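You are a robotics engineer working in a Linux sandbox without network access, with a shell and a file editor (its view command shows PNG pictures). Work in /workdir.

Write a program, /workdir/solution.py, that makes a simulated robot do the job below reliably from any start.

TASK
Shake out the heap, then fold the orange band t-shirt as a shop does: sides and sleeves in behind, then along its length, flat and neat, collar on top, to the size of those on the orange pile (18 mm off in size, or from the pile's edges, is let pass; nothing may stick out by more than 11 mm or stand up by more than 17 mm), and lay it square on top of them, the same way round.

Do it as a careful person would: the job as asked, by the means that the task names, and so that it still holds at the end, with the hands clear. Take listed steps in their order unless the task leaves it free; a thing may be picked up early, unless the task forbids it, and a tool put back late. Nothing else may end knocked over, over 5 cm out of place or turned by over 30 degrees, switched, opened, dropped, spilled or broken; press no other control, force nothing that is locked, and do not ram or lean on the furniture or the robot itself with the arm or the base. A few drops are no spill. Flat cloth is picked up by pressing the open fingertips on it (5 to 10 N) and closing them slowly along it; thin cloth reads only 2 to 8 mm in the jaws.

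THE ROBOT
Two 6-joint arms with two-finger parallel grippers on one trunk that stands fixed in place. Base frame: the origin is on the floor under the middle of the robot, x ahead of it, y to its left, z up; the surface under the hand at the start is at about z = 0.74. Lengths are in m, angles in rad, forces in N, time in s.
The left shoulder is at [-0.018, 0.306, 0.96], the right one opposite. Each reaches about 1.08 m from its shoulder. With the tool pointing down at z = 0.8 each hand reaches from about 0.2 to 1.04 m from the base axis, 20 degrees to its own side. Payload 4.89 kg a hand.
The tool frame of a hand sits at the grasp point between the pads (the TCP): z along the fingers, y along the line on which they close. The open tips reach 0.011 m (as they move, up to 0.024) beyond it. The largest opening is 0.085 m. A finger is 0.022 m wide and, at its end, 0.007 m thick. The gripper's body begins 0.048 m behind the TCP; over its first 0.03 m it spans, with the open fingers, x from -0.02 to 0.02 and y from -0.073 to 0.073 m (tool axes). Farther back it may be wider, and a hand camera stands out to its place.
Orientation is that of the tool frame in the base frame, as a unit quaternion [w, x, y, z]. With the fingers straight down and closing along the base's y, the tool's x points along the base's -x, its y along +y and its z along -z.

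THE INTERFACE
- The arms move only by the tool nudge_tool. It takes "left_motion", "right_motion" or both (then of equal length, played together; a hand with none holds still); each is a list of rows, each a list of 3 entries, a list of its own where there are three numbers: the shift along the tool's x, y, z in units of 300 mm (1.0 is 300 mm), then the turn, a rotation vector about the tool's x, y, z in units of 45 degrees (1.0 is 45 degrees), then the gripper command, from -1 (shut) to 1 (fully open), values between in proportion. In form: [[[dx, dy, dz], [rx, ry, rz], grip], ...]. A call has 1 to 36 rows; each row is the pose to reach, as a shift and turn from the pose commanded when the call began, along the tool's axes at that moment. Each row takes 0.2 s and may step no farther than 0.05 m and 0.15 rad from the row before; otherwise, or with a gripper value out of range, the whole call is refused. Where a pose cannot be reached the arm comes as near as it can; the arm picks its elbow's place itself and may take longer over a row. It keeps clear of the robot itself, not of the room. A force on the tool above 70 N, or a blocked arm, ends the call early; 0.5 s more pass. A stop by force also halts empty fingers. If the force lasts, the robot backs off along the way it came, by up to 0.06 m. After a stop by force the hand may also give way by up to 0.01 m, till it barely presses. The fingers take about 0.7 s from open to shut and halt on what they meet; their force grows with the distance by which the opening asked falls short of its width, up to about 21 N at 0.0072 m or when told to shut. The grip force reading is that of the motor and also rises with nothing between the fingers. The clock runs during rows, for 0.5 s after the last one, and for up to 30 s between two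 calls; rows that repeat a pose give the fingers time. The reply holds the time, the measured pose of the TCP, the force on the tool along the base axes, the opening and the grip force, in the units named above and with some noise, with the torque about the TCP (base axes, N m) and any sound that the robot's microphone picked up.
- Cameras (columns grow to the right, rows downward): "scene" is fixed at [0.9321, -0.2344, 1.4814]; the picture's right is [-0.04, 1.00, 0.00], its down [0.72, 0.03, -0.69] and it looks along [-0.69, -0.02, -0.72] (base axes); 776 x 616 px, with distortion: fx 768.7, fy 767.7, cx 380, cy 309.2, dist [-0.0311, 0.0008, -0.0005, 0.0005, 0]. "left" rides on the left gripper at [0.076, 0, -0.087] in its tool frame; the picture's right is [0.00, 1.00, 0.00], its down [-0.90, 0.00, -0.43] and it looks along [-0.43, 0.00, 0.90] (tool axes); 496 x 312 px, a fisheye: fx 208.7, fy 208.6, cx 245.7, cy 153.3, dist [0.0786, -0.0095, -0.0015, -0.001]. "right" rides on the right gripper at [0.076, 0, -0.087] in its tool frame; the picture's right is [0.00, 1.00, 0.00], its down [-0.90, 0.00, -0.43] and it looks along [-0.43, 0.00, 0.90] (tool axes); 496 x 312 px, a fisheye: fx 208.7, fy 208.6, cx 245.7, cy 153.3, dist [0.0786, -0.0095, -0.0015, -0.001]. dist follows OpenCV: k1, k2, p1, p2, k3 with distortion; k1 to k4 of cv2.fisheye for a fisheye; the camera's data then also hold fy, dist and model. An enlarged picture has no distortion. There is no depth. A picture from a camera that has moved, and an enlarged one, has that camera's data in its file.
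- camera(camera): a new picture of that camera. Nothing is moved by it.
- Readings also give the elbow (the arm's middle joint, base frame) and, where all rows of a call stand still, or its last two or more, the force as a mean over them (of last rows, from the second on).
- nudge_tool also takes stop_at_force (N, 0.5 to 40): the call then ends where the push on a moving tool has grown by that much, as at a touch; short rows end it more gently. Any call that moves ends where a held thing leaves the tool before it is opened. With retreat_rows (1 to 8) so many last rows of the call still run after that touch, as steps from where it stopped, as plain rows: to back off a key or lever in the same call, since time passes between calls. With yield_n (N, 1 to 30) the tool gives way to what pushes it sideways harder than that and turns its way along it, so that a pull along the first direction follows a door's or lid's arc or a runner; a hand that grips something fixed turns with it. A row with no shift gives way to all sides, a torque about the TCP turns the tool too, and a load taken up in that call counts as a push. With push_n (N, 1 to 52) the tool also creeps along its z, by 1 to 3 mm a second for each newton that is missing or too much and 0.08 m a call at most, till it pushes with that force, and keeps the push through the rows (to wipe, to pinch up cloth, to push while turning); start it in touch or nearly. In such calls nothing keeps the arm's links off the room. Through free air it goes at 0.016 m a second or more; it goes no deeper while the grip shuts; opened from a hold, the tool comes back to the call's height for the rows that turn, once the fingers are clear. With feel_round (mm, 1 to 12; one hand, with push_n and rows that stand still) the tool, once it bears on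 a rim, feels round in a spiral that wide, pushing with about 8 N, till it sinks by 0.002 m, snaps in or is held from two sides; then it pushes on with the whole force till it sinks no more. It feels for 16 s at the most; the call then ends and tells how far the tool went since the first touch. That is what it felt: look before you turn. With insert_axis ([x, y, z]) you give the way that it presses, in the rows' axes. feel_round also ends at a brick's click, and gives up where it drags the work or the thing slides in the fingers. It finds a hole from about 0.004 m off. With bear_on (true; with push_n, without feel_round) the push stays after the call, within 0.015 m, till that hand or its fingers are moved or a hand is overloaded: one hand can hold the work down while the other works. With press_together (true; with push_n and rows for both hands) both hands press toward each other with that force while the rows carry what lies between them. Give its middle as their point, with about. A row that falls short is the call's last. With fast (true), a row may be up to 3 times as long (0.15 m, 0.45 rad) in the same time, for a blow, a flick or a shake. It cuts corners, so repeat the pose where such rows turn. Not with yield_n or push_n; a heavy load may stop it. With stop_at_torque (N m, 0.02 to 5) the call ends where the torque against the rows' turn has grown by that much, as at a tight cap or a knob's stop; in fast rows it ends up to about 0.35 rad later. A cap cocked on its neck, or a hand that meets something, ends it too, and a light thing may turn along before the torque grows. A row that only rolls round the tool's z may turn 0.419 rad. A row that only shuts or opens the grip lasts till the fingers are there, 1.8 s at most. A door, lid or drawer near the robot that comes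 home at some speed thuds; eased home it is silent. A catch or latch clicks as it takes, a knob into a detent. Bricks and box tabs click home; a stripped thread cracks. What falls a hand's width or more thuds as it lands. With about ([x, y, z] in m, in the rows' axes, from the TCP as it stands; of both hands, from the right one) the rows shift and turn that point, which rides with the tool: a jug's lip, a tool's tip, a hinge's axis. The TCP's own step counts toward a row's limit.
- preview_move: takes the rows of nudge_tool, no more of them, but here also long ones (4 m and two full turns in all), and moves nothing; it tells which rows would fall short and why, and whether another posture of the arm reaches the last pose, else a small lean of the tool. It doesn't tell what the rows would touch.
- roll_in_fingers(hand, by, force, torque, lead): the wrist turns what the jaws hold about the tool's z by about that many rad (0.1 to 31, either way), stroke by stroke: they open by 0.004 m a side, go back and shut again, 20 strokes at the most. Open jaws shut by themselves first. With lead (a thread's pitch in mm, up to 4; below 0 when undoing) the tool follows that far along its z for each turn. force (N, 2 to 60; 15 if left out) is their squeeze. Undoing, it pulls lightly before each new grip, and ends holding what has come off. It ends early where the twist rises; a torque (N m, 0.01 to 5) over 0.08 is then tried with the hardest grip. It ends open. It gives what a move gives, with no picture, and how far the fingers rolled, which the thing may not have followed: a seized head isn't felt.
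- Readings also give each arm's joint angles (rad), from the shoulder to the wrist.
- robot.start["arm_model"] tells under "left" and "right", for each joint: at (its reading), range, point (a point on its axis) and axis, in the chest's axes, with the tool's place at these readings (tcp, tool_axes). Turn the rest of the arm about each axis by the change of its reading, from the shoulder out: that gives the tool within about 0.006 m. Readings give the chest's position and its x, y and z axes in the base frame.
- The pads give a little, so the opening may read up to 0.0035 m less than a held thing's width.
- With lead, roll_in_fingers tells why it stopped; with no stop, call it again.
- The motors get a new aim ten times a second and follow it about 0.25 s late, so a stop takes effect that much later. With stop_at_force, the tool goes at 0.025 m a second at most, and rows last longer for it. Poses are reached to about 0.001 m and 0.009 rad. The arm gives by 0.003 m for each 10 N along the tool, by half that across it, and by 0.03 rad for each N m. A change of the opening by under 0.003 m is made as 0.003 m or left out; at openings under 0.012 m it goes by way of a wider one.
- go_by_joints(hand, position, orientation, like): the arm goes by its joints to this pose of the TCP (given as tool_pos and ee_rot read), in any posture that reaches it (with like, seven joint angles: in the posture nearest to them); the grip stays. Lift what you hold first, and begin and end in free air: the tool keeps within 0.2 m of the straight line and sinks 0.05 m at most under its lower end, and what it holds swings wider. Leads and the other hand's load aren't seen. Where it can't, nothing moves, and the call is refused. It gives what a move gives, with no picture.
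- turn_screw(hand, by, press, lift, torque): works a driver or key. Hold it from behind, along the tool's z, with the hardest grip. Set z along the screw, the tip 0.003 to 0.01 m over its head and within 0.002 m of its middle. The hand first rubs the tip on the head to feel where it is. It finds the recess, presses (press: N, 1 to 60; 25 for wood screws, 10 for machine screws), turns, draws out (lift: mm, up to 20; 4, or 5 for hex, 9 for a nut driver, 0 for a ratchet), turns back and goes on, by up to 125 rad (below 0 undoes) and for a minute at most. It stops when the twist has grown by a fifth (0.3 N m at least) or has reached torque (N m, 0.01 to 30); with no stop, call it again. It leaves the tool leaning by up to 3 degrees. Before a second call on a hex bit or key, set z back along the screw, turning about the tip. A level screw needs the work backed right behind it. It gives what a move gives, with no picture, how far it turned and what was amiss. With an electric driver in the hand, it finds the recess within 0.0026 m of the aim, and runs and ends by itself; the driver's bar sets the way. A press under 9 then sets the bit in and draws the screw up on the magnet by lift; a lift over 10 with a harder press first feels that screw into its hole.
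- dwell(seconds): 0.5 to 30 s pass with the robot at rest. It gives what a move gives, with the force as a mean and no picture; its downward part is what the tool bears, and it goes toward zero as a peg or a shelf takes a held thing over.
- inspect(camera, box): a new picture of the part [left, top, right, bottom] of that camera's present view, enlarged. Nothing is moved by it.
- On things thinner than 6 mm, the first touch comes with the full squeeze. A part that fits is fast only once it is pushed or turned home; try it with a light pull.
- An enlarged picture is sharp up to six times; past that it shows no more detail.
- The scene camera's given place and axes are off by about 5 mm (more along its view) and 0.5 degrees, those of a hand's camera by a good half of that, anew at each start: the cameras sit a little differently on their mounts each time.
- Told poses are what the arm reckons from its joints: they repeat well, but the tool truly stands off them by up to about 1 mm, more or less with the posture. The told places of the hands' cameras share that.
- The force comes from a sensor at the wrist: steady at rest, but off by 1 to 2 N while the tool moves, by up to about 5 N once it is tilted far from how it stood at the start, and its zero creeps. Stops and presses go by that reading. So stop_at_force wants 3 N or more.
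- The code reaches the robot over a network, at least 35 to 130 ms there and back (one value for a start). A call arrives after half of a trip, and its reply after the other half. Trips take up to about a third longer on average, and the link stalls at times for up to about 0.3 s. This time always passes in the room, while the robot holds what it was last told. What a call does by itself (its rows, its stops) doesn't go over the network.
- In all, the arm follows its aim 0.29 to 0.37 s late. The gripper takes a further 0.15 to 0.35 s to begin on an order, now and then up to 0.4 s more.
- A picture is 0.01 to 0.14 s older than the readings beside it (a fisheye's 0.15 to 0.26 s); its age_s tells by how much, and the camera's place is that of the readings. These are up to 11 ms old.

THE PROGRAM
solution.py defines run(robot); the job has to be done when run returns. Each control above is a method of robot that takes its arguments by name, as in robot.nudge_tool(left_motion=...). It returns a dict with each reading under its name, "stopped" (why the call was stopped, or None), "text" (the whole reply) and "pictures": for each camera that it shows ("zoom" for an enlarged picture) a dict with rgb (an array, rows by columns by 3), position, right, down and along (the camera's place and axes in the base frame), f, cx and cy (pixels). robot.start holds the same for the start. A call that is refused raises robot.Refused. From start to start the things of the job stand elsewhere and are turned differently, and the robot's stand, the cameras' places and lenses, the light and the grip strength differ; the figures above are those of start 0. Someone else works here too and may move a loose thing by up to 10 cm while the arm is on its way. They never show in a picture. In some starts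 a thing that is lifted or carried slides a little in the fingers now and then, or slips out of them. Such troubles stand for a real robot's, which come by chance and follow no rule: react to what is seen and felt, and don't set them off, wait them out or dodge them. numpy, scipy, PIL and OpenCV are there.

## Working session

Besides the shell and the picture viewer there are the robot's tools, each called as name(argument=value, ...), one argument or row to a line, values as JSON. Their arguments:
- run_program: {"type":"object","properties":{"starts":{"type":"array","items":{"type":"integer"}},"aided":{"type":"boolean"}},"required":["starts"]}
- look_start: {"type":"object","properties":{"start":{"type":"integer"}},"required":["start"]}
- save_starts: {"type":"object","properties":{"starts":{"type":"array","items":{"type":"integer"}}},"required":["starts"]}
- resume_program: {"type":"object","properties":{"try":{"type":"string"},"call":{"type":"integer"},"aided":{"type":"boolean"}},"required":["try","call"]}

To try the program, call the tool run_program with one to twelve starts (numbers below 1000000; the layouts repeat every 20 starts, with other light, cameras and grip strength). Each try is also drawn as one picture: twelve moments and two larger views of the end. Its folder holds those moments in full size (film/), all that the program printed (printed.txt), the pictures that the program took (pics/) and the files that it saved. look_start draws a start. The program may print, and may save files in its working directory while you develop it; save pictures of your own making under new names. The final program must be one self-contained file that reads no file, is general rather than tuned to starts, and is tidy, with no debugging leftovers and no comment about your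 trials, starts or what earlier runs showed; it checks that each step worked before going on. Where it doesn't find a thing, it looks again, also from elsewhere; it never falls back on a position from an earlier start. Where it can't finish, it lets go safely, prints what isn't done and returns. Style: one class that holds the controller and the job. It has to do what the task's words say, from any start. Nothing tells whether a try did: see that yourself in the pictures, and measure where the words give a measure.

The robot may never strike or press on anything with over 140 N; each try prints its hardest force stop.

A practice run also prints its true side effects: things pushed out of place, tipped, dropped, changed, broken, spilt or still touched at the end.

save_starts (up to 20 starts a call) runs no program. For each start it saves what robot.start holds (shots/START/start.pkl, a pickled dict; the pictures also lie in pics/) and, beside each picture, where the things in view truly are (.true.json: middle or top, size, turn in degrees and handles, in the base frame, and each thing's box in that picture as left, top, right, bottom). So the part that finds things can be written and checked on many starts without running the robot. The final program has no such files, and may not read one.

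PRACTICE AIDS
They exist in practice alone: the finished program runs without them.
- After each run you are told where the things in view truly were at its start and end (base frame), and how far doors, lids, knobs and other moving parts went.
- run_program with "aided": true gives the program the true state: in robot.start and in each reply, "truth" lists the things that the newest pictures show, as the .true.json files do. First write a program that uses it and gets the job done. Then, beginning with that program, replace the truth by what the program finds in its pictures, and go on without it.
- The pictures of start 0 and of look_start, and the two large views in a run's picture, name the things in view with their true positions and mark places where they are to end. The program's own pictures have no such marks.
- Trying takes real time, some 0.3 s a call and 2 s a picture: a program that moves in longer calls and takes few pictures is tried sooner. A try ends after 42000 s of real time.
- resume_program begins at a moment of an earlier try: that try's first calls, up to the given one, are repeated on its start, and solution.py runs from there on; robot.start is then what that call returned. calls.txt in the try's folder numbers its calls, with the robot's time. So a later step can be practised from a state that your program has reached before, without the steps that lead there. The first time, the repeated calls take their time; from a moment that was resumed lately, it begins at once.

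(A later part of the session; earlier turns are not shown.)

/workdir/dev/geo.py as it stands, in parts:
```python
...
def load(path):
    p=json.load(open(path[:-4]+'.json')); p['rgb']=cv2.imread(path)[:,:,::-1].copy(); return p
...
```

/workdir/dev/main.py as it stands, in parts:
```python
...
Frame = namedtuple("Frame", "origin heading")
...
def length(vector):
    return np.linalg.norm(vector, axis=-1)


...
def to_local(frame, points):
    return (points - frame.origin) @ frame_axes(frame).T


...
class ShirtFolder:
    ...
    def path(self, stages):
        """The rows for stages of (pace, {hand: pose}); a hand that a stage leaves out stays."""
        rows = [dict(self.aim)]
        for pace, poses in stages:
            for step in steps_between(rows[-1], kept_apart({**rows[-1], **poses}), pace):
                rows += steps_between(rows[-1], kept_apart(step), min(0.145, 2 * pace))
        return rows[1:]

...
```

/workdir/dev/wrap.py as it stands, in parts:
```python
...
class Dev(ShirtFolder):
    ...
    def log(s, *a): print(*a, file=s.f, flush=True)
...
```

```bash
cd /workdir; for d in runs/016_start*; do echo "=== $d $(head -1 $d/log.txt | grep -o "NAME': '[a-z0-9-]*")"; grep -v '^#' $d/log.txt | grep -v '==\|cfg\|hem \|pile \[' | cut -c1-230; done; python3 dev/ov.py 016:end 4
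```

```text
=== runs/016_start380 NAME': 'bmc0
    ! ['stopped in row 5 (right hand): the held thing left the tool; the commanded pose is now the measured one']
    SETBACK stopped in row 5 (right hand): the held thing left the tool; the commanded pose is now the measured one
    ! ["stopped in row 5 (right hand): the force on the tool changed by as much as was asked; the commanded pose now lies on the row's line, as far along as the tool got"]
    ! ["stopped in row 3 (left hand): the force on the tool changed by as much as was asked; the commanded pose now lies on the row's line, as far along as the tool got"]
    SETBACK None
    ! ["stopped in row 4 (left hand): the force on the tool changed by as much as was asked; the commanded pose now lies on the row's line, as far along as the tool got"]
    ! ["stopped in row 5 (left hand): the force on the tool changed by as much as was asked; the commanded pose now lies on the row's line, as far along as the tool got"]
    TIME UP
=== runs/016_start381 NAME': 'amc0
    ! ["stopped in row 4 (left hand): the force on the tool changed by as much as was asked; the commanded pose now lies on the row's line, as far along as the tool got"]
    ! ["stopped in row 3 (right hand): the force on the tool changed by as much as was asked; the commanded pose now lies on the row's line, as far along as the tool got"]
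    sides [[-6, 0, 0, -1, -1]] collar 16
    sides [[-3, 1, 2, 1, 0], [1, 1, 0, 0, 0]] collar 13
    collar [ 12. 478.] was 478 true move [13.  2.] call 69
    size [0.205 0.237]
    over laid [-1.0, 2.0, 6.0, -6.0]
    over end [2.0, 2.0, 12.0, -3.0]
    over slid [-2.0, 8.0, 11.0, -2.0]
    ! ["stopped in row 5 (right hand): the force on the tool changed by as much as was asked; the commanded pose now lies on the row's line, as far along as the tool got"]
    ! ["stopped in row 5 (right hand): the force on the tool changed by as much as was asked; the commanded pose now lies on the row's line, as far along as the tool got"]
    TIME UP
=== runs/016_start382 NAME': 'an-0
    ! ["stopped in row 5 (left hand): the force on the tool changed by as much as was asked; the commanded pose now lies on the row's line, as far along as the tool got"]
    ! ["stopped in row 3 (right hand): the force on the tool changed by as much as was asked; the commanded pose now lies on the row's line, as far along as the tool got"]
    sides [[-2, 0, 1, 0, -2]] collar 12
    sides [[0, 0, 0, 0, 0], [-2, 1, 0, -2, 0]] collar 12
    collar [  5. 483.] was 481 true move [4. 2.] call 63
    size [0.195 0.245]
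    over laid [2.0, -5.0, -2.0, -4.0]
    over end [1.0, -5.0, 2.0, 1.0]
    over slid [-0.0, -2.0, 0.0, 3.0]
    ! ["stopped in row 6 (left hand): the force on the tool changed by as much as was asked; the commanded pose now lies on the row's line, as far along as the tool got"]
    ! ["stopped in row 4 (left hand): the force on the tool changed by as much as was asked; the commanded pose now lies on the row's line, as far along as the tool got"]
    ! ["stopped in row 5 (left hand): the force on the tool changed by as much as was asked; the commanded pose now lies on the row's line, as far along as the tool got"]
    TIME UP
=== runs/016_start383 NAME': 'bmc2
    ! ["stopped in row 5 (left hand): the force on the tool changed by as much as was asked; the commanded pose now lies on the row's line, as far along as the tool got"]
    ! ["stopped in row 6 (left hand): the force on the tool changed by as much as was asked; the commanded pose now lies on the row's line, as far along as the tool got"]
    ! ["stopped in row 3 (right hand): the force on the tool changed by as much as was asked; the commanded pose now lies on the row's line, as far along as the tool got"]
    sides [[-6, -1, 0, -1, -1]] collar 20
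    sides [[-2, 0, -1, 0, -1], [-4, 1, 0, -5, -2]] collar 18
    collar [  1. 492.] was 486 true move [1. 4.] call 79
    size [0.201 0.249]
    over laid [6.0, -4.0, -7.0, 4.0]
    over end [8.0, -7.0, -5.0, 4.0]
    over tucked [3.0, -3.0, -8.0, 7.0]
    over slid [1.0, -1.0, -5.0, 5.0]
    ! ["stopped in row 8 (left hand): the force on the tool changed by as much as was asked; the commanded pose now lies on the row's line, as far along as the tool got"]
    ! ["stopped in row 4 (right hand): the force on the tool changed by as much as was asked; the commanded pose now lies on the row's line, as far along as the tool got"]
    ! ["stopped in row 3 (left hand): the force on the tool changed by as much as was asked; the commanded pose now lies on the row's line, as far along as the tool got"]
    TIME UP
=== runs/016_start386 NAME': 'amc2
    ! ['stopped in row 12 (right hand): the held thing left the tool; the commanded pose is now the measured one']
    ! ["stopped in row 5 (left hand): the force on the tool changed by as much as was asked; the commanded pose now lies on the row's line, as far along as the tool got"]
    ! ["stopped in row 4 (right hand): the force on the tool changed by as much as was asked; the commanded pose now lies on the row's line, as far along as the tool got"]
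    ! ["stopped in row 4 (left hand): the force on the tool changed by as much as was asked; the commanded pose now lies on the row's line, as far along as the tool got"]
    sides [[-2, 1, 3, 0, -2]] collar 12
    sides [[0, 2, 1, 0, 0], [1, 3, 2, 0, 0]] collar 11
    collar [  4. 491.] was 486 true move [6. 6.] call 108
    TIME UP
=== runs/016_start387 NAME': 'bnc0
    ! ["stopped in row 6 (left hand): the force on the tool changed by as much as was asked; the commanded pose now lies on the row's line, as far along as the tool got"]
    ! ["stopped in row 4 (left hand): the force on the tool changed by as much as was asked; the commanded pose now lies on the row's line, as far along as the tool got"]
    ! ["stopped in row 3 (left hand): the force on the tool changed by as much as was asked; the commanded pose now lies on the row's line, as far along as the tool got"]
    sides [[-10, -1, 0, 0, -1]] collar 15
    sides [[-2, 2, 0, 0, 1], [-2, 2, 2, 0, 0]] collar 11
    collar [  3. 484.] was 483 true move [4. 3.] call 79
    size [0.202 0.24 ]
    over laid [3.0, -1.0, 1.0, -4.0]
    over end [5.0, 0.0, 1.0, 1.0]
    over slid [4.0, 4.0, 1.0, 3.0]
    ! ["stopped in row 6 (right hand): the force on the tool changed by as much as was asked; the commanded pose now lies on the row's line, as far along as the tool got"]
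    ! ["stopped in row 7 (left hand): the force on the tool changed by as much as was asked; the commanded pose now lies on the row's line, as far along as the tool got"]
    ! ["stopped in row 7 (left hand): the force on the tool changed by as much as was asked; the commanded pose now lies on the row's line, as far along as the tool got"]
    TIME UP
=== runs/016_start388 NAME': 'bm-0
    ! ["stopped in row 6 (left hand): the force on the tool changed by as much as was asked; the commanded pose now lies on the row's line, as far along as the tool got"]
    ! ["stopped in row 6 (right hand): the force on the tool changed by as much as was asked; the commanded pose now lies on the row's line, as far along as the tool got"]
    ! ["stopped in row 3 (left hand): the force on the tool changed by as much as was asked; the commanded pose now lies on the row's line, as far along as the tool got"]
    ! ["stopped in row 3 (left hand): the force on the tool changed by as much as was asked; the commanded pose now lies on the row's line, as far along as the tool got"]
    sides [[-2, 0, -1, 0, 0]] collar 13
    sides [[-1, -1, -2, -1, -2], [0, 0, -2, -3, -1]] collar 10
    collar [ 18. 479.] was 482 true move [20. -4.] call 83
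    size [0.198 0.246]
    over laid [11.0, -7.0, -4.0, -1.0]
    over end [12.0, -8.0, -2.0, 6.0]
    over tucked [5.0, -4.0, -3.0, 10.0]
    over slid [3.0, -6.0, -4.0, 11.0]
    ! ["stopped in row 8 (right hand): the force on the tool changed by as much as was asked; the commanded pose now lies on the row's line, as far along as the tool got"]
    ! ["stopped in row 4 (right hand): the force on the tool changed by as much as was asked; the commanded pose now lies on the row's line, as far along as the tool got"]
    ! ["stopped in row 3 (right hand): the force on the tool changed by as much as was asked; the commanded pose now lies on the row's line, as far along as the tool got"]
    TIME UP
=== runs/016_start389 NAME': 'anc0
    ! ["stopped in row 6 (left hand): the force on the tool changed by as much as was asked; the commanded pose now lies on the row's line, as far along as the tool got"]
    ! ["stopped in row 5 (right hand): the force on the tool changed by as much as was asked; the commanded pose now lies on the row's line, as far along as the tool got"]
    ! ["stopped in row 3 (right hand): the force on the tool changed by as much as was asked; the commanded pose now lies on the row's line, as far along as the tool got"]
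    sides [[-8, -2, 0, 0, -2]] collar 15
    sides [[-2, -1, 0, 0, 0], [-4, 0, 2, -1, 0]] collar 15
    collar [  5. 485.] was 482 true move [6. 3.] call 79
    size [0.201 0.244]
    over laid [17.0, -6.0, 1.0, -3.0]
    over end [14.0, -6.0, 5.0, -2.0]
    over tucked [11.0, -6.0, 5.0, -2.0]
    over slid [7.0, -8.0, 2.0, -1.0]
    ! ["stopped in row 9 (left hand): the force on the tool changed by as much as was asked; the commanded pose now lies on the row's line, as far along as the tool got"]
    ! ["stopped in row 4 (right hand): the force on the tool changed by as much as was asked; the commanded pose now lies on the row's line, as far along as the tool got"]
    ! ["stopped in row 6 (left hand): the force on the tool changed by as much as was asked; the commanded pose now lies on the row's line, as far along as the tool got"]
    TIME UP
=== runs/016_start391 NAME': 'bwc2
    ! ["stopped in row 7 (right hand): the force on the tool changed by as much as was asked; the commanded pose now lies on the row's line, as far along as the tool got"]
    ! ["stopped in row 5 (left hand): the force on the tool changed by as much as was asked; the commanded pose now lies on the row's line, as far along as the tool got"]
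    ! ["stopped in row 4 (left hand): the force on the tool changed by as much as was asked; the commanded pose now lies on the row's line, as far along as the tool got"]
    sides [[-1, -1, -1, -1, 0]] collar 15
    sides [[-2, -1, -2, 1, 4], [-5, -1, 1, 1, 3]] collar 14
    collar [ 12. 488.] was 483 true move [16.  5.] call 79
    size [0.216 0.25 ]
    over laid [14.0, 5.0, -10.0, 1.0]
    over end [12.0, 1.0, -8.0, 2.0]
    over tucked [8.0, 7.0, -10.0, 8.0]
    over slid [6.0, 8.0, -10.0, 11.0]
    ! ["stopped in row 11 (left hand): the force on the tool changed by as much as was asked; the commanded pose now lies on the row's line, as far along as the tool got"]
    ! ["stopped in row 4 (right hand): the force on the tool changed by as much as was asked; the commanded pose now lies on the row's line, as far along as the tool got"]
    ! ["stopped in row 6 (right hand): the force on the tool changed by as much as was asked; the commanded pose now lies on the row's line, as far along as the tool got"]
    TIME UP
=== runs/016_start392 NAME': 'am-2
    ! ["stopped in row 4 (left hand): the force on the tool changed by as much as was asked; the commanded pose now lies on the row's line, as far along as the tool got"]
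    ! ["stopped in row 6 (right hand): the force on the tool changed by as much as was asked; the commanded pose now lies on the row's line, as far along as the tool got"]
    ! ["stopped in row 3 (right hand): the force on the tool changed by as much as was asked; the commanded pose now lies on the row's line, as far along as the tool got"]
    sides [[0, 2, 1, 0, 0]] collar 22
    sides [[0, 1, 1, 1, 3], [-1, 1, 3, 1, 3]] collar 21
    collar [  1. 498.] was 491 true move [4. 2.] call 73
    size [0.211 0.264]
    over laid [21.0, -3.0, 2.0, 5.0]
    over end [22.0, -4.0, 1.0, 9.0]
    over tucked [13.0, 1.0, 2.0, 13.0]
    over slid [14.0, 5.0, -2.0, 16.0]
    ! ["stopped in row 5 (left hand): the force on the tool changed by as much as was asked; the commanded pose now lies on the row's line, as far along as the tool got"]
    ! ["stopped in row 7 (right hand): the force on the tool changed by as much as was asked; the commanded pose now lies on the row's line, as far along as the tool got"]
    ! ["stopped in row 8 (left hand): the force on the tool changed by as much as was asked; the commanded pose now lies on the row's line, as far along as the tool got"]
    TIME UP
=== runs/016_start393 NAME': 'awc0
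    ! ["stopped in row 6 (left hand): the force on the tool changed by as much as was asked; the commanded pose now lies on the row's line, as far along as the tool got"]
    ! ["stopped in row 6 (right hand): the force on the tool changed by as much as was asked; the commanded pose now lies on the row's line, as far along as the tool got"]
    ! ["stopped in row 4 (left hand): the force on the tool changed by as much as was asked; the commanded pose now lies on the row's line, as far along as the tool got"]
    sides [[-6, -3, 0, 0, 1]] collar 20
    sides [[-3, 0, 1, 3, 4], [-2, 2, 1, 0, 4]] collar 18
    collar [ 12. 494.] was 487 true move [14.  4.] call 79
    size [0.217 0.257]
    over laid [-4.0, 12.0, 5.0, -11.0]
    over end [1.0, 10.0, 9.0, -11.0]
    over tucked [1.0, 7.0, 6.0, -8.0]
    over slid [-3.0, 12.0, 6.0, -7.0]
    ! ["stopped in row 5 (right hand): the force on the tool changed by as much as was asked; the commanded pose now lies on the row's line, as far along as the tool got"]
    ! ["stopped in row 5 (left hand): the force on the tool changed by as much as was asked; the commanded pose now lies on the row's line, as far along as the tool got"]
    TIME UP
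=== runs/016_start397 NAME': 'bnc2
    ! ["stopped in row 7 (right hand): the force on the tool changed by as much as was asked; the commanded pose now lies on the row's line, as far along as the tool got"]
    ! ["stopped in row 6 (right hand): the force on the tool changed by as much as was asked; the commanded pose now lies on the row's line, as far along as the tool got"]
    ! ["stopped in row 3 (left hand): the force on the tool changed by as much as was asked; the commanded pose now lies on the row's line, as far along as the tool got"]
    sides [[-6, -1, -1, 0, 0]] collar 13
    sides [[0, 0, 1, 1, 4], [-2, 3, 2, 0, 1]] collar 14
    collar [  2. 482.] was 481 true move [2. 3.] call 79
    size [0.205 0.243]
    over laid [27.0, -5.0, -1.0, -2.0]
    over end [29.0, -9.0, -1.0, 1.0]
    over tucked [13.0, -4.0, -3.0, 4.0]
    over slid [15.0, -4.0, -4.0, 5.0]
    ! ["stopped in row 6 (right hand): the force on the tool changed by as much as was asked; the commanded pose now lies on the row's line, as far along as the tool got"]
    ! ["stopped in row 4 (left hand): the force on the tool changed by as much as was asked; the commanded pose now lies on the row's line, as far along as the tool got"]
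    ! ["stopped in row 4 (left hand): the force on the tool changed by as much as was asked; the commanded pose now lies on the row's line, as far along as the tool got"]
    TIME UP
381 end ext [-107. -119.] [114. 135.] box [4. 4.] -2.9 [215. 243.] pile [3. 1.] -0.9 [204. 228.] cen [ 1. -3.] top 34
382 end ext [-109. -125.] [101. 123.] box [-4. -5.] -0.5 [210. 240.] pile [-7. -2.] -1.0 [207. 231.] cen [-5. -9.] top 37
383 end ext [-100. -126.] [115. 117.] box [ 6. -5.] 1.8 [212. 239.] pile [-0. -0.] -0.1 [208. 232.] cen [  5. -12.] top 39
387 end ext [-110. -123.] [110. 124.] box [ 2. -2.] -0.9 [215. 240.] pile [-1. -0.] -1.3 [206. 229.] cen [  2. -13.] top 34
388 end ext [ -99. -127.] [119. 121.] box [ 7. -6.] 2.7 [214. 243.] pile [-0.  1.] 0.2 [207. 231.] cen [ 10. -10.] top 36
389 end ext [-100. -116.] [123. 130.] box [7. 2.] 4.4 [218. 239.] pile [2. 3.] 0.6 [207. 231.] cen [13. -4.] top 42
391 end ext [-112. -125.] [118. 115.] box [ 6. -3.] -3.8 [225. 229.] pile [-3.  0.] -0.8 [207. 231.] cen [ 4. -8.] top 66
392 end ext [-106. -131.] [126. 124.] box [ 7. -7.] 2.2 [225. 249.] pile [-3.  0.] -0.8 [211. 235.] cen [ 10. -18.] top 33
393 end ext [-119. -111.] [108. 131.] box [-4. 10.] -3.0 [222. 236.] pile [-1.  0.] -0.7 [208. 231.] cen [-7.  3.] top 44
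397 end ext [-104. -121.] [134. 124.] box [10. -4.] 9.4 [227. 243.] pile [-3.  2.] 0.9 [206. 230.] cen [  7. -12.] top 51
```

View /workdir/dev/o.png

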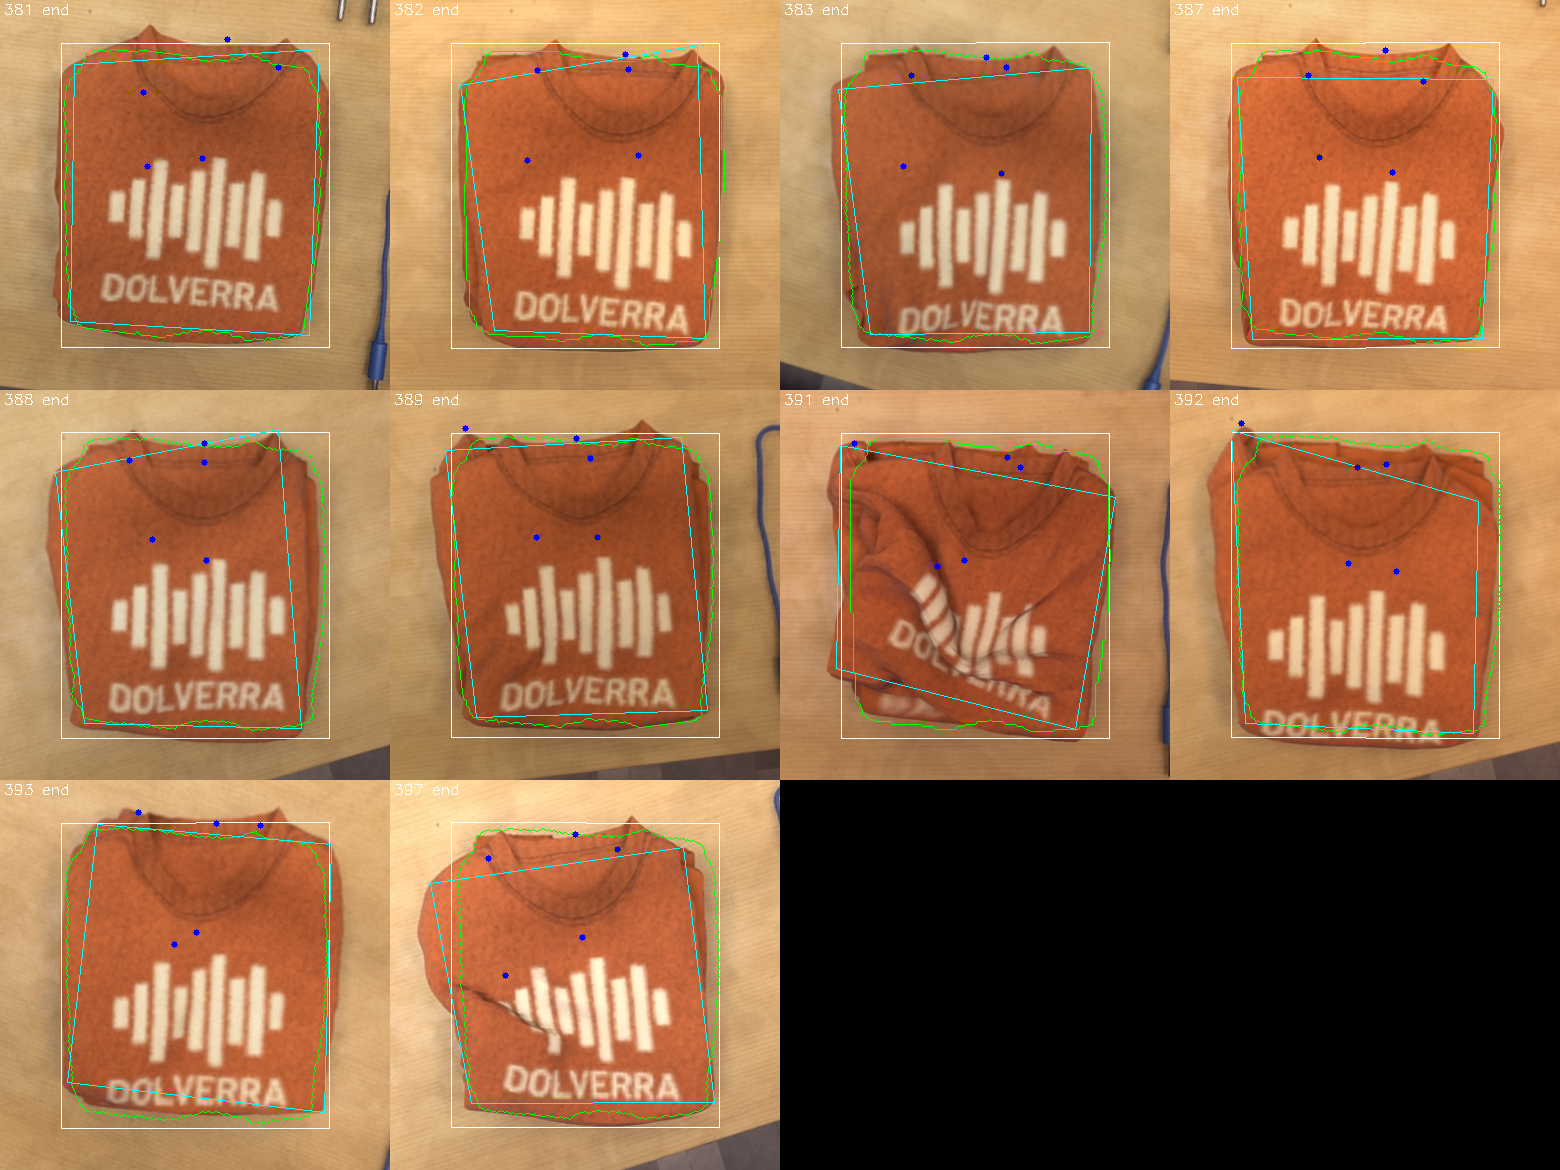

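```bash
cd /workdir
python3 dev/hm.py 016 4 end; for k in 381 382 383 387 388 389 391 392 393 397; do echo $k; grep -h '    HELD\|    laid\|    end\|    tucked\|    slid' runs/016_start$k/log.txt | sed 's/ pile.*//' | cut -c1-200; done
```

```text
381
    HELD [[116,116,244],[-85,89,32],[-94,159,84],[95,168,105]] top 274 HhN [[47,99,40],[-55,123,25],[-12,134,34]]
    HELD [[81,-99,24],[-90,-100,23],[-95,113,11],[97,97,18]] top 48 HhN [[39,79,10],[-63,98,6],[-22,119,1]]
    laid [[98,-85,21],[-88,-109,15],[-95,117,9],[98,99,15]] top 48 HhN [[39,80,7],[-64,101,4],[-22,122,0]]
    end [[100,-101,10],[-91,-112,16],[-99,117,5],[97,105,8]] top 34 HhN [[41,83,5],[-66,103,4],[-25,125,-3]]
    slid [[100,-97,16],[-91,-112,15],[-106,117,6],[87,107,10]] top 37 HhN [[30,85,4],[-73,105,4],[-35,126,-4]]
382
    HELD [[-71,78,46],[-101,143,71],[86,177,83],[89,102,62]] top 284 HhN [[41,122,39],[-27,110,28],[-14,141,48]]
    HELD [[65,-103,25],[-93,-103,24],[-86,119,7],[83,102,28]] top 45 HhN [[37,100,9],[-32,97,9],[-28,109,3]]
    laid [[66,-108,25],[-95,-110,15],[-86,120,5],[83,102,25]] top 45 HhN [[37,99,7],[-32,98,8],[-29,109,2]]
    end [[73,-108,31],[-96,-114,14],[-90,120,5],[100,88,2]] top 37 HhN [[38,100,6],[-34,101,5],[-32,113,3]]
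    slid [[-96,-115,13],[-97,119,4],[100,89,3],[74,-103,24]] top 37 HhN [[38,100,6],[-37,102,5],[-38,113,4]]
383
    HELD [[93,72,40],[-67,64,45],[-93,132,84],[102,138,90]] top 282 HhN [[53,89,29],[-18,111,31],[-5,125,44]]
    HELD [[74,-103,24],[-90,-99,15],[-89,104,12],[109,81,27]] top 44 HhN [[55,93,7],[-24,98,3],[-7,105,3]]
    laid [[96,-89,5],[-88,-109,25],[-91,103,10],[108,83,24]] top 49 HhN [[54,94,6],[-25,98,3],[-8,103,2]]
    end [[84,-111,19],[-91,-109,21],[-93,102,8],[110,85,17]] top 39 HhN [[51,96,4],[-25,102,4],[-9,110,2]]
    tucked [[86,-110,19],[-90,-110,21],[-93,101,8],[109,86,17]] top 39 HhN [[51,97,4],[-25,102,4],[-9,110,2]]
    slid [[85,-109,22],[-85,-117,25],[-103,99,7],[100,88,23]] top 37 HhN [[42,98,4],[-29,102,4],[-19,110,2]]
387
    HELD [[98,74,52],[-75,81,40],[-96,136,82],[99,162,64]] top 275 HhN [[47,107,26],[-31,107,22],[-2,141,35]]
    HELD [[78,-102,22],[-92,-99,27],[-99,93,15],[97,98,29]] top 43 HhN [[48,96,10],[-42,90,12],[-12,114,2]]
    laid [[99,-87,6],[-92,-109,12],[-101,94,10],[97,101,25]] top 49 HhN [[47,96,9],[-44,91,9],[-13,115,2]]
    end [[90,-116,20],[-93,-115,8],[-102,92,6],[102,94,15]] top 34 HhN [[46,96,9],[-46,91,7],[-16,116,2]]
    slid [[89,-114,24],[-93,-114,7],[-81,123,14],[97,91,4]] top 36 HhN [[46,97,8],[-46,92,6],[-26,118,2]]
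388
    HELD [[-68,122,93],[-60,175,99],[149,137,202],[147,102,226]] top 317 HhN [[63,120,40],[5,140,65],[20,167,77]]
    HELD [[-93,-91,24],[-64,124,4],[107,94,20],[84,-90,19]] top 41 HhN [[52,97,15],[-5,97,9],[-5,109,3]]
    laid [[-87,-107,27],[-64,124,3],[107,95,16],[85,-102,25]] top 49 HhN [[52,97,13],[-5,97,8],[-6,110,3]]
    end [[-85,-114,24],[-66,125,2],[112,91,3],[89,-111,14]] top 36 HhN [[53,100,8],[-7,99,6],[-7,113,3]]
    tucked [[-83,-116,24],[-68,123,2],[110,92,3],[91,-109,14]] top 36 HhN [[52,101,8],[-8,98,6],[-8,114,3]]
    slid [[-83,-117,22],[-77,125,6],[103,93,9],[98,-101,22]] top 38 HhN [[51,102,8],[-10,99,7],[-18,114,3]]
389
    HELD [[156,108,248],[-50,117,74],[-60,197,103],[137,154,121]] top 312 HhN [[83,125,25],[4,148,62],[21,170,66]]
    HELD [[-97,-96,18],[-87,109,4],[112,108,5],[69,-99,25]] top 47 HhN [[95,123,-4],[-5,100,5],[5,112,2]]
    laid [[-95,-100,18],[-85,108,4],[113,107,3],[86,-97,26]] top 46 HhN [[97,123,-4],[-4,99,5],[8,111,2]]
    end [[-98,-100,19],[-77,118,4],[112,108,4],[87,-105,29]] top 42 HhN [[96,125,-2],[-4,101,5],[7,118,0]]
    tucked [[-98,-100,19],[-77,118,4],[102,117,-2],[87,-105,29]] top 42 HhN [[95,125,-2],[-4,101,5],[7,118,0]]
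    slid [[-98,-103,18],[-90,117,3],[103,118,0],[85,-102,31]] top 43 HhN [[95,125,-1],[-12,101,5],[-5,120,0]]
391
    HELD [[115,92,169],[-83,114,85],[-85,169,109],[125,142,132]] top 317 HhN [[82,124,21],[-31,144,59],[-9,163,79]]
    HELD [[77,-97,21],[-104,-99,20],[-104,85,14],[105,111,-2]] top 48 HhN [[94,112,0],[-34,91,6],[-21,98,4]]
    laid [[-99,-115,25],[-104,85,14],[105,111,-2],[92,-99,28]] top 51 HhN [[94,113,0],[-34,91,5],[-21,98,3]]
    end [[-80,-115,40],[-112,70,17],[108,112,-2],[111,-66,34]] top 66 HhN [[97,114,-1],[-36,94,5],[-26,102,4]]
    tucked [[-80,-115,40],[-112,70,17],[109,112,-2],[111,-67,34]] top 66 HhN [[98,114,-1],[-35,95,5],[-25,102,4]]
    slid [[-81,-120,45],[-108,84,19],[109,112,-2],[110,-67,34]] top 52 HhN [[98,114,-1],[-37,96,5],[-29,102,4]]
392
    HELD [[-68,127,88],[-67,182,169],[141,151,187],[148,114,277]] top 333 HhN [[80,136,33],[-7,166,75],[28,170,101]]
    HELD [[-95,-97,26],[-93,66,13],[104,125,-16],[92,-83,21]] top 39 HhN [[97,132,-11],[-14,91,9],[8,94,10]]
    laid [[-87,-115,23],[-93,65,14],[105,125,-14],[94,-102,25]] top 43 HhN [[97,130,-10],[-13,90,6],[9,93,9]]
    end [[-86,-119,20],[-91,67,4],[107,124,-13],[96,-111,14]] top 33 HhN [[99,130,-9],[-17,97,4],[6,94,9]]
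    tucked [[-86,-119,20],[-101,54,10],[107,127,-10],[96,-110,14]] top 33 HhN [[98,131,-7],[-18,97,4],[5,95,9]]
    slid [[-86,-120,19],[-108,53,9],[105,126,-10],[95,-109,18]] top 35 HhN [[96,131,-7],[-25,96,3],[-3,95,10]]
393
    HELD [[74,105,46],[-90,88,39],[-110,152,98],[103,162,83]] top 282 HhN [[33,129,21],[-46,141,36],[-11,157,50]]
    HELD [[85,-88,26],[-102,-105,15],[-106,100,23],[79,128,14]] top 46 HhN [[50,127,6],[-50,117,5],[-15,118,15]]
    laid [[94,-89,16],[-104,-106,19],[-107,102,22],[78,128,12]] top 44 HhN [[50,128,5],[-52,117,4],[-16,120,15]]
    end [[103,-86,17],[-103,-110,13],[-109,105,15],[78,121,-2]] top 44 HhN [[45,131,4],[-52,120,4],[-17,122,16]]
    tucked [[103,-86,17],[-103,-110,13],[-109,104,15],[78,121,-2]] top 44 HhN [[45,131,4],[-52,120,4],[-17,122,16]]
    slid [[94,-92,12],[-103,-112,12],[-114,103,15],[77,123,0]] top 43 HhN [[44,130,5],[-58,121,5],[-23,121,15]]
397
    HELD [[-57,88,77],[-58,167,93],[145,120,146],[136,89,257]] top 307 HhN [[73,105,30],[-14,139,56],[24,164,65]]
    HELD [[-105,-90,10],[-70,107,11],[126,70,14],[72,-101,22]] top 40 HhN [[76,91,9],[-25,99,7],[11,111,3]]
    laid [[-103,-95,26],[-69,109,11],[127,70,13],[82,-105,37]] top 47 HhN [[77,90,8],[-24,99,7],[12,111,2]]
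    end [[-103,-101,21],[-78,102,11],[124,74,2],[91,-102,27]] top 51 HhN [[78,93,5],[-26,101,5],[8,113,2]]
    tucked [[-102,-101,21],[-78,102,11],[114,81,8],[92,-103,27]] top 51 HhN [[79,93,6],[-24,100,5],[9,114,3]]
    slid [[-103,-102,20],[-86,103,12],[111,82,10],[91,-103,27]] top 51 HhN [[75,94,8],[-29,101,3],[4,115,2]]
```

View /workdir/dev/o.png

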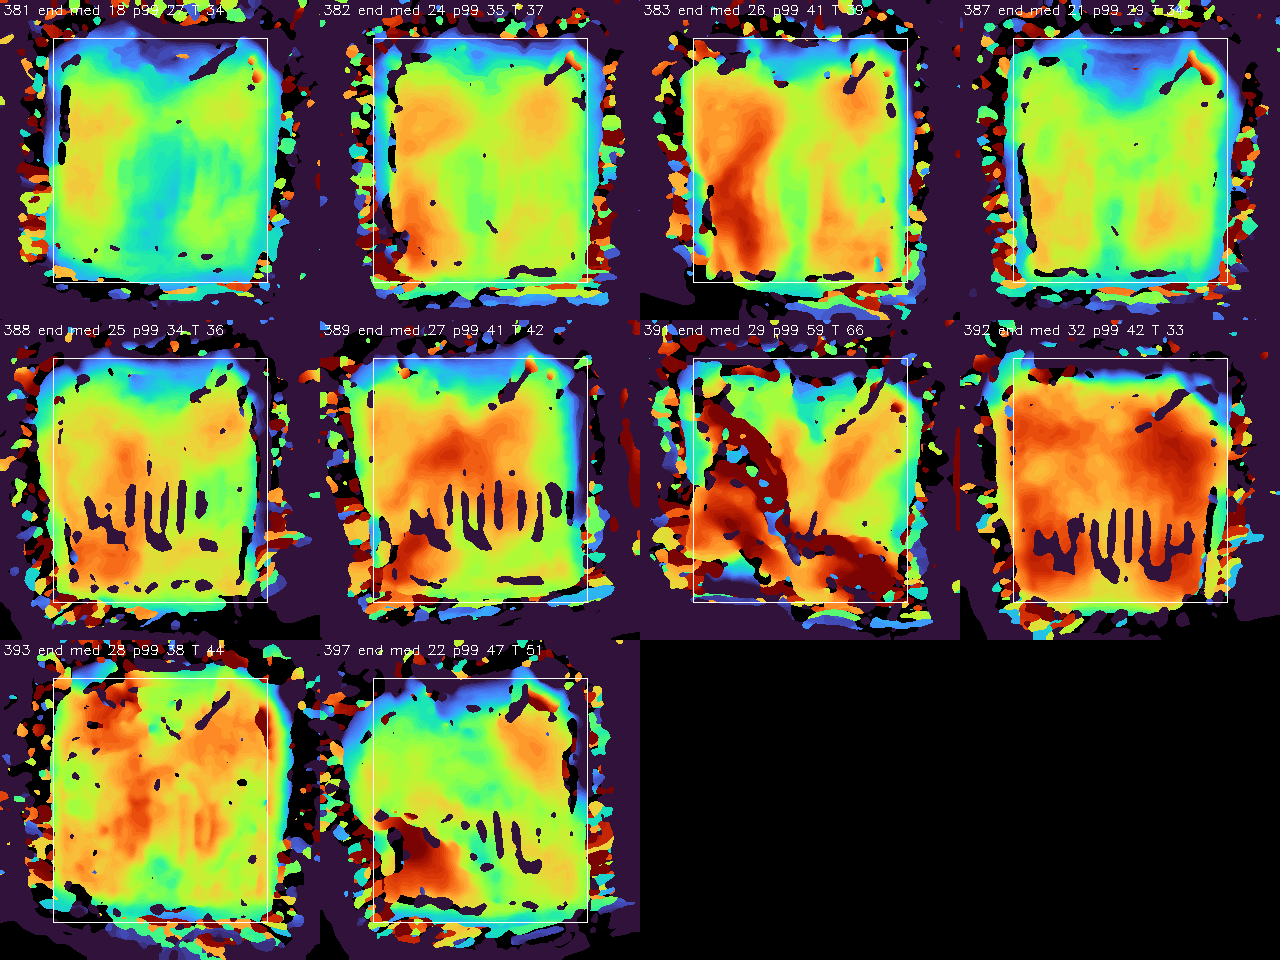

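```bash
cd /workdir && python3 dev/ov.py 016:laid 4; grep -A12 'laid \[' runs/016_start391/log.txt | cut -c1-220;  grep -A6 'laid \[' runs/016_start387/log.txt | cut -c1-220
```

```text
381 laid ext [-108. -116.] [110. 129.] box [1. 4.] -0.7 [214. 236.] pile [3. 1.] -0.9 [204. 228.] cen [ 1. -4.] top 48
382 laid ext [-109. -119.] [101. 119.] box [-4. -3.] -0.9 [208. 233.] pile [-7. -2.] -1.0 [207. 231.] cen [-5. -9.] top 45
383 laid ext [-104. -126.] [114. 114.] box [ 3. -5.] 2.2 [214. 236.] pile [-0. -0.] -0.1 [208. 232.] cen [  5. -12.] top 49
387 laid ext [-109. -118.] [108. 124.] box [1. 1.] -0.9 [213. 235.] pile [-1. -0.] -1.3 [206. 229.] cen [  3. -11.] top 49
388 laid ext [-101. -119.] [119. 119.] box [ 6. -2.] 3.8 [216. 238.] pile [-0.  1.] 0.2 [207. 231.] cen [ 10. -10.] top 49
389 laid ext [-100. -116.] [127. 126.] box [7. 1.] 5.9 [220. 238.] pile [2. 3.] 0.6 [207. 231.] cen [12. -4.] top 46
391 laid ext [-116. -123.] [118. 113.] box [-3. -5.] 3.8 [228. 243.] pile [-3.  0.] -0.8 [207. 231.] cen [  1. -16.] top 51
392 laid ext [-107. -128.] [125. 126.] box [ 5. -4.] 4.2 [227. 250.] pile [-3.  0.] -0.8 [211. 235.] cen [  9. -17.] top 43
393 laid ext [-121. -112.] [102. 128.] box [-8.  8.] -1.2 [221. 234.] pile [-1.  0.] -0.7 [208. 231.] cen [-7.  3.] top 44
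397 laid ext [-107. -119.] [131. 124.] box [ 8. -3.] 9.6 [227. 240.] pile [-3.  2.] 0.9 [206. 230.] cen [  8. -13.] top 47
    laid [[-99,-115,25],[-104,85,14],[105,111,-2],[92,-99,28]] top 51 HhN [[94,113,0],[-34,91,5],[-21,98,3]] pile [0.449, -0.678, 0.771] -90.0
    over laid [14.0, 5.0, -10.0, 1.0]
#101 [7127] t=201.9 nudg pat<smooth(36)  l [0.501,0.2,1.01] F[0.9,0.4,0.3] w0.0851 | r [0.52,-0.643,0.807] F[-0.3,-0.2,3.9] w0.0851
#102 [7365] t=207.1 nudg pat<smooth(18)  l [0.501,0.199,1.01] F[1.2,0.0,-0.2] w0.0851 | r [0.399,-0.72,0.84] F[0.5,-0.2,0.5] w0.0851
#103 [7412] t=208.6 nudg hover<look_down(4)  l [0.501,0.2,1.01] F[1.0,0.0,-0.1] w0.0851 | r [0.526,-0.68,1.2] F[0.2,0.9,0.2] w0.0851
#104 [7414] t=208.6 insp picture<picture(0)  
    == Q smooth pic 104 0.0476 {"own_corners": [[0.563,-0.581,0.78],[0.543,-0.714,0.786],[0.464,-0.648,0.794],[0.469,-0.669,0.787]],"neck": [0.551,-0.704,0.785],"lies_open": 0.25,"top_z": 0.847,"corners": [[0.334,-0.758,
    end [[-80,-115,40],[-112,70,17],[108,112,-2],[111,-66,34]] top 66 HhN [[97,114,-1],[-36,94,5],[-26,102,4]] pile [0.449, -0.678, 0.771] -90.0
    over end [12.0, 1.0, -8.0, 2.0]
#105 [7418] t=209.9 nudg hover<stereo(2)  l [0.5,0.2,1.01] F[0.9,-0.1,0.3] w0.0851 | r [0.56,-0.645,1.03] F[0.5,-0.2,0.6] w0.0851
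#106 [7422] t=210.9 dwel stereo<smooth(0)  
#107 [7423] t=210.9 insp picture<picture(0)  
#108 [7428] t=212.0 nudg hover<stereo(1)  l [0.5,0.199,1.01] F[1.1,0.3,-0.2] w0.0851 | r [0.491,-0.715,1.03] F[0.7,0.8,-0.3] w0.0851
#109 [7432] t=213.1 dwel stereo<smooth(0)  
    laid [[99,-87,6],[-92,-109,12],[-101,94,10],[97,101,25]] top 49 HhN [[47,96,9],[-44,91,9],[-13,115,2]] pile [0.44, -0.637, 0.771] -85.0
    over laid [3.0, -1.0, 1.0, -4.0]
#101 [6996] t=200.7 nudg pat<smooth(36)  l [0.501,0.2,1.012] F[-1.5,0.2,-0.1] w0.0851 | r [0.507,-0.594,0.806] F[-0.3,0.0,1.8] w0.0851
#102 [7213] t=205.9 nudg pat<smooth(18)  l [0.501,0.199,1.012] F[-1.3,-0.2,0.0] w0.0851 | r [0.392,-0.682,0.84] F[-0.5,0.0,0.6] w0.0851
#103 [7218] t=207.4 nudg hover<look_down(4)  l [0.501,0.199,1.011] F[-0.7,-0.3,-0.1] w0.0851 | r [0.516,-0.638,1.2] F[-0.7,-0.3,1.1] w0.0851
#104 [7220] t=207.4 insp picture<picture(0)  
    == Q smooth pic 104 0.0483 {"own_corners": [[0.532,-0.583,0.79],[0.535,-0.675,0.788],[0.467,-0.598,0.793],[0.46,-0.657,0.789]],"neck": [0.557,-0.643,0.783],"lies_open": 0.27,"top_z": 0.815,"corners": [[0.317,-0.557,0
    end [[90,-116,20],[-93,-115,8],[-102,92,6],[102,94,15]] top 34 HhN [[46,96,9],[-46,91,7],[-16,116,2]] pile [0.44, -0.637, 0.771] -85.0
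```

View /workdir/dev/o.png

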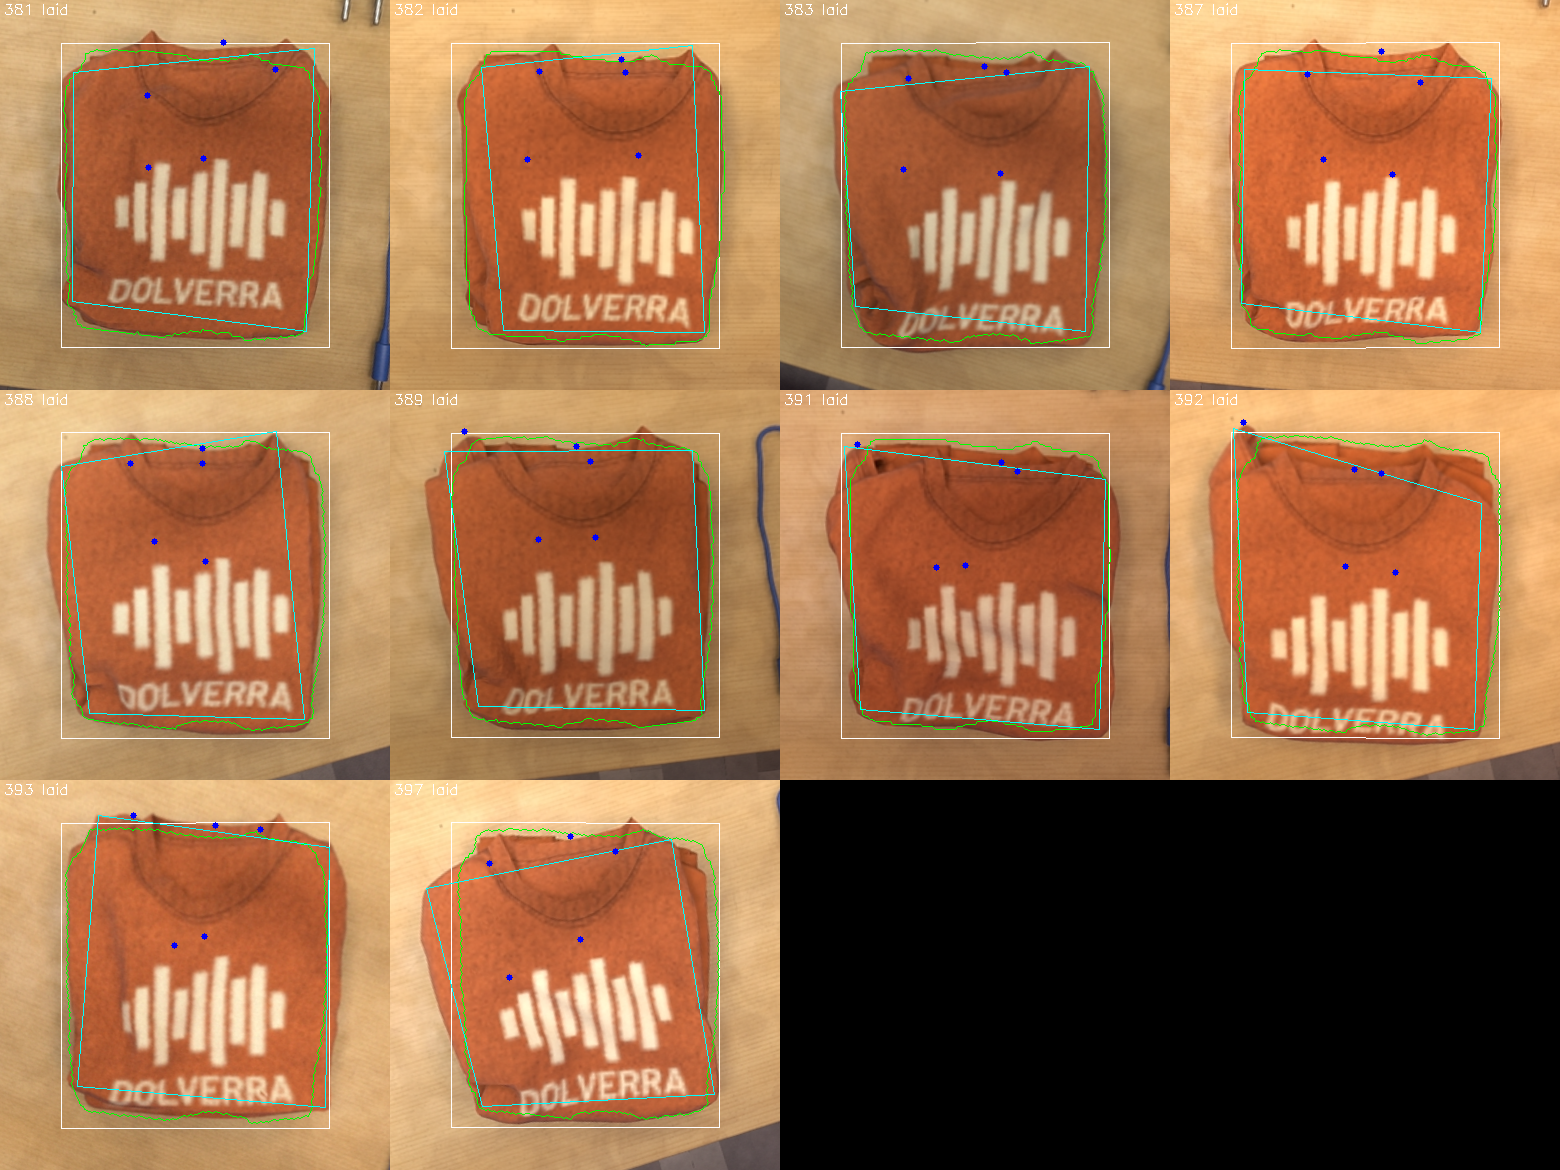

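```bash
cd /workdir && cat > dev/t22.py <<'EOF'
import sys,re,glob,numpy as np,pickle; sys.path.insert(0,'/workdir/dev')
from main import *
for d in sorted(glob.glob(f'/workdir/runs/{sys.argv[1]}_start*')):
    L=open(d+'/log.txt').readlines()
    try: P=pickle.load(open(d+'/laid.pkl','rb'))
    except: continue
    t=P['true_pile']; F=Frame(np.array(t['centre'][:2]),t['yaw']+90); o=[]
    for l in L:
        if 'nudg stack<' in l:
            a,b=[np.array(eval(x)) for x in re.findall(r'[lr] (\[[^\]]*\])',l)]
            o.append((np.round(1000*np.r_[to_local(F,a[:2]),a[2]-.781]).astype(int).tolist(),np.round(1000*np.r_[to_local(F,b[:2]),b[2]-.781]).astype(int).tolist()))
    a,b=map(np.array,o[-2]); print(d[-3:],round(F.heading),o[-2:], 'slant≈',round(np.degrees(np.arcsin((a[2]-b[2])/length(a-b)))))
EOF
python3 dev/t22.py 016; python3 dev/t22.py 015; cat runs/016_start391/calls.txt | sed -n 98,104p | cut -c1-300; ls runs/016_start391
```

```text
381 7 [([110, 109, 258], [-51, 118, 277]), ([100, -82, 27], [-63, -101, 31])] slant≈ -7
382 0 [([82, 111, 270], [-64, 118, 282]), ([78, -92, 28], [-70, -104, 32])] slant≈ -5
383 17 [([87, 105, 276], [-67, 105, 278]), ([87, -83, 29], [-67, -100, 31])] slant≈ -1
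387 5 [([86, 111, 268], [-68, 110, 270]), ([89, -87, 29], [-63, -103, 31])] slant≈ -1
388 -16 [([149, 104, 270], [17, 141, 315]), ([81, -98, 27], [-66, -99, 31])] slant≈ -18
389 -7 [([154, 103, 268], [19, 143, 311]), ([86, -88, 28], [-65, -94, 30])] slant≈ -17
391 0 [([138, 105, 268], [-20, 135, 317]), ([93, -84, 27], [-80, -102, 32])] slant≈ -17
392 -14 [([144, 109, 290], [-4, 146, 333]), ([88, -94, 28], [-75, -101, 31])] slant≈ -16
393 22 [([94, 132, 274], [-81, 128, 287]), ([98, -76, 27], [-77, -102, 30])] slant≈ -4
397 -17 [([138, 86, 269], [-2, 129, 311]), ([82, -98, 27], [-75, -96, 31])] slant≈ -16
98 190.5 s nudge_tool
99 193.8 s nudge_tool
100 193.8 s inspect
101 201.9 s nudge_tool
102 207.1 s nudge_tool
103 208.6 s nudge_tool
104 208.7 s inspect
calls.txt
end.pkl
film
film.png
laid.pkl
log.txt
pics
printed.txt
s_end.pkl
slid.pkl
solution.py
tucked.pkl
v_0.png
v_1.png
v_10.png
v_11.png
v_12.png
v_2.png
v_3.png
v_4.png
v_5.png
v_6.png
v_7.png
v_8.png
v_9.png
v_P.png
v_Q.png
v_arc.png
v_end.png
v_f1l.png
v_f1r.png
v_h1l.png
v_h1r.png
v_h2l.png
v_h2r.png
v_laid.png
v_o1.png
v_slid.png
v_tucked.png
```

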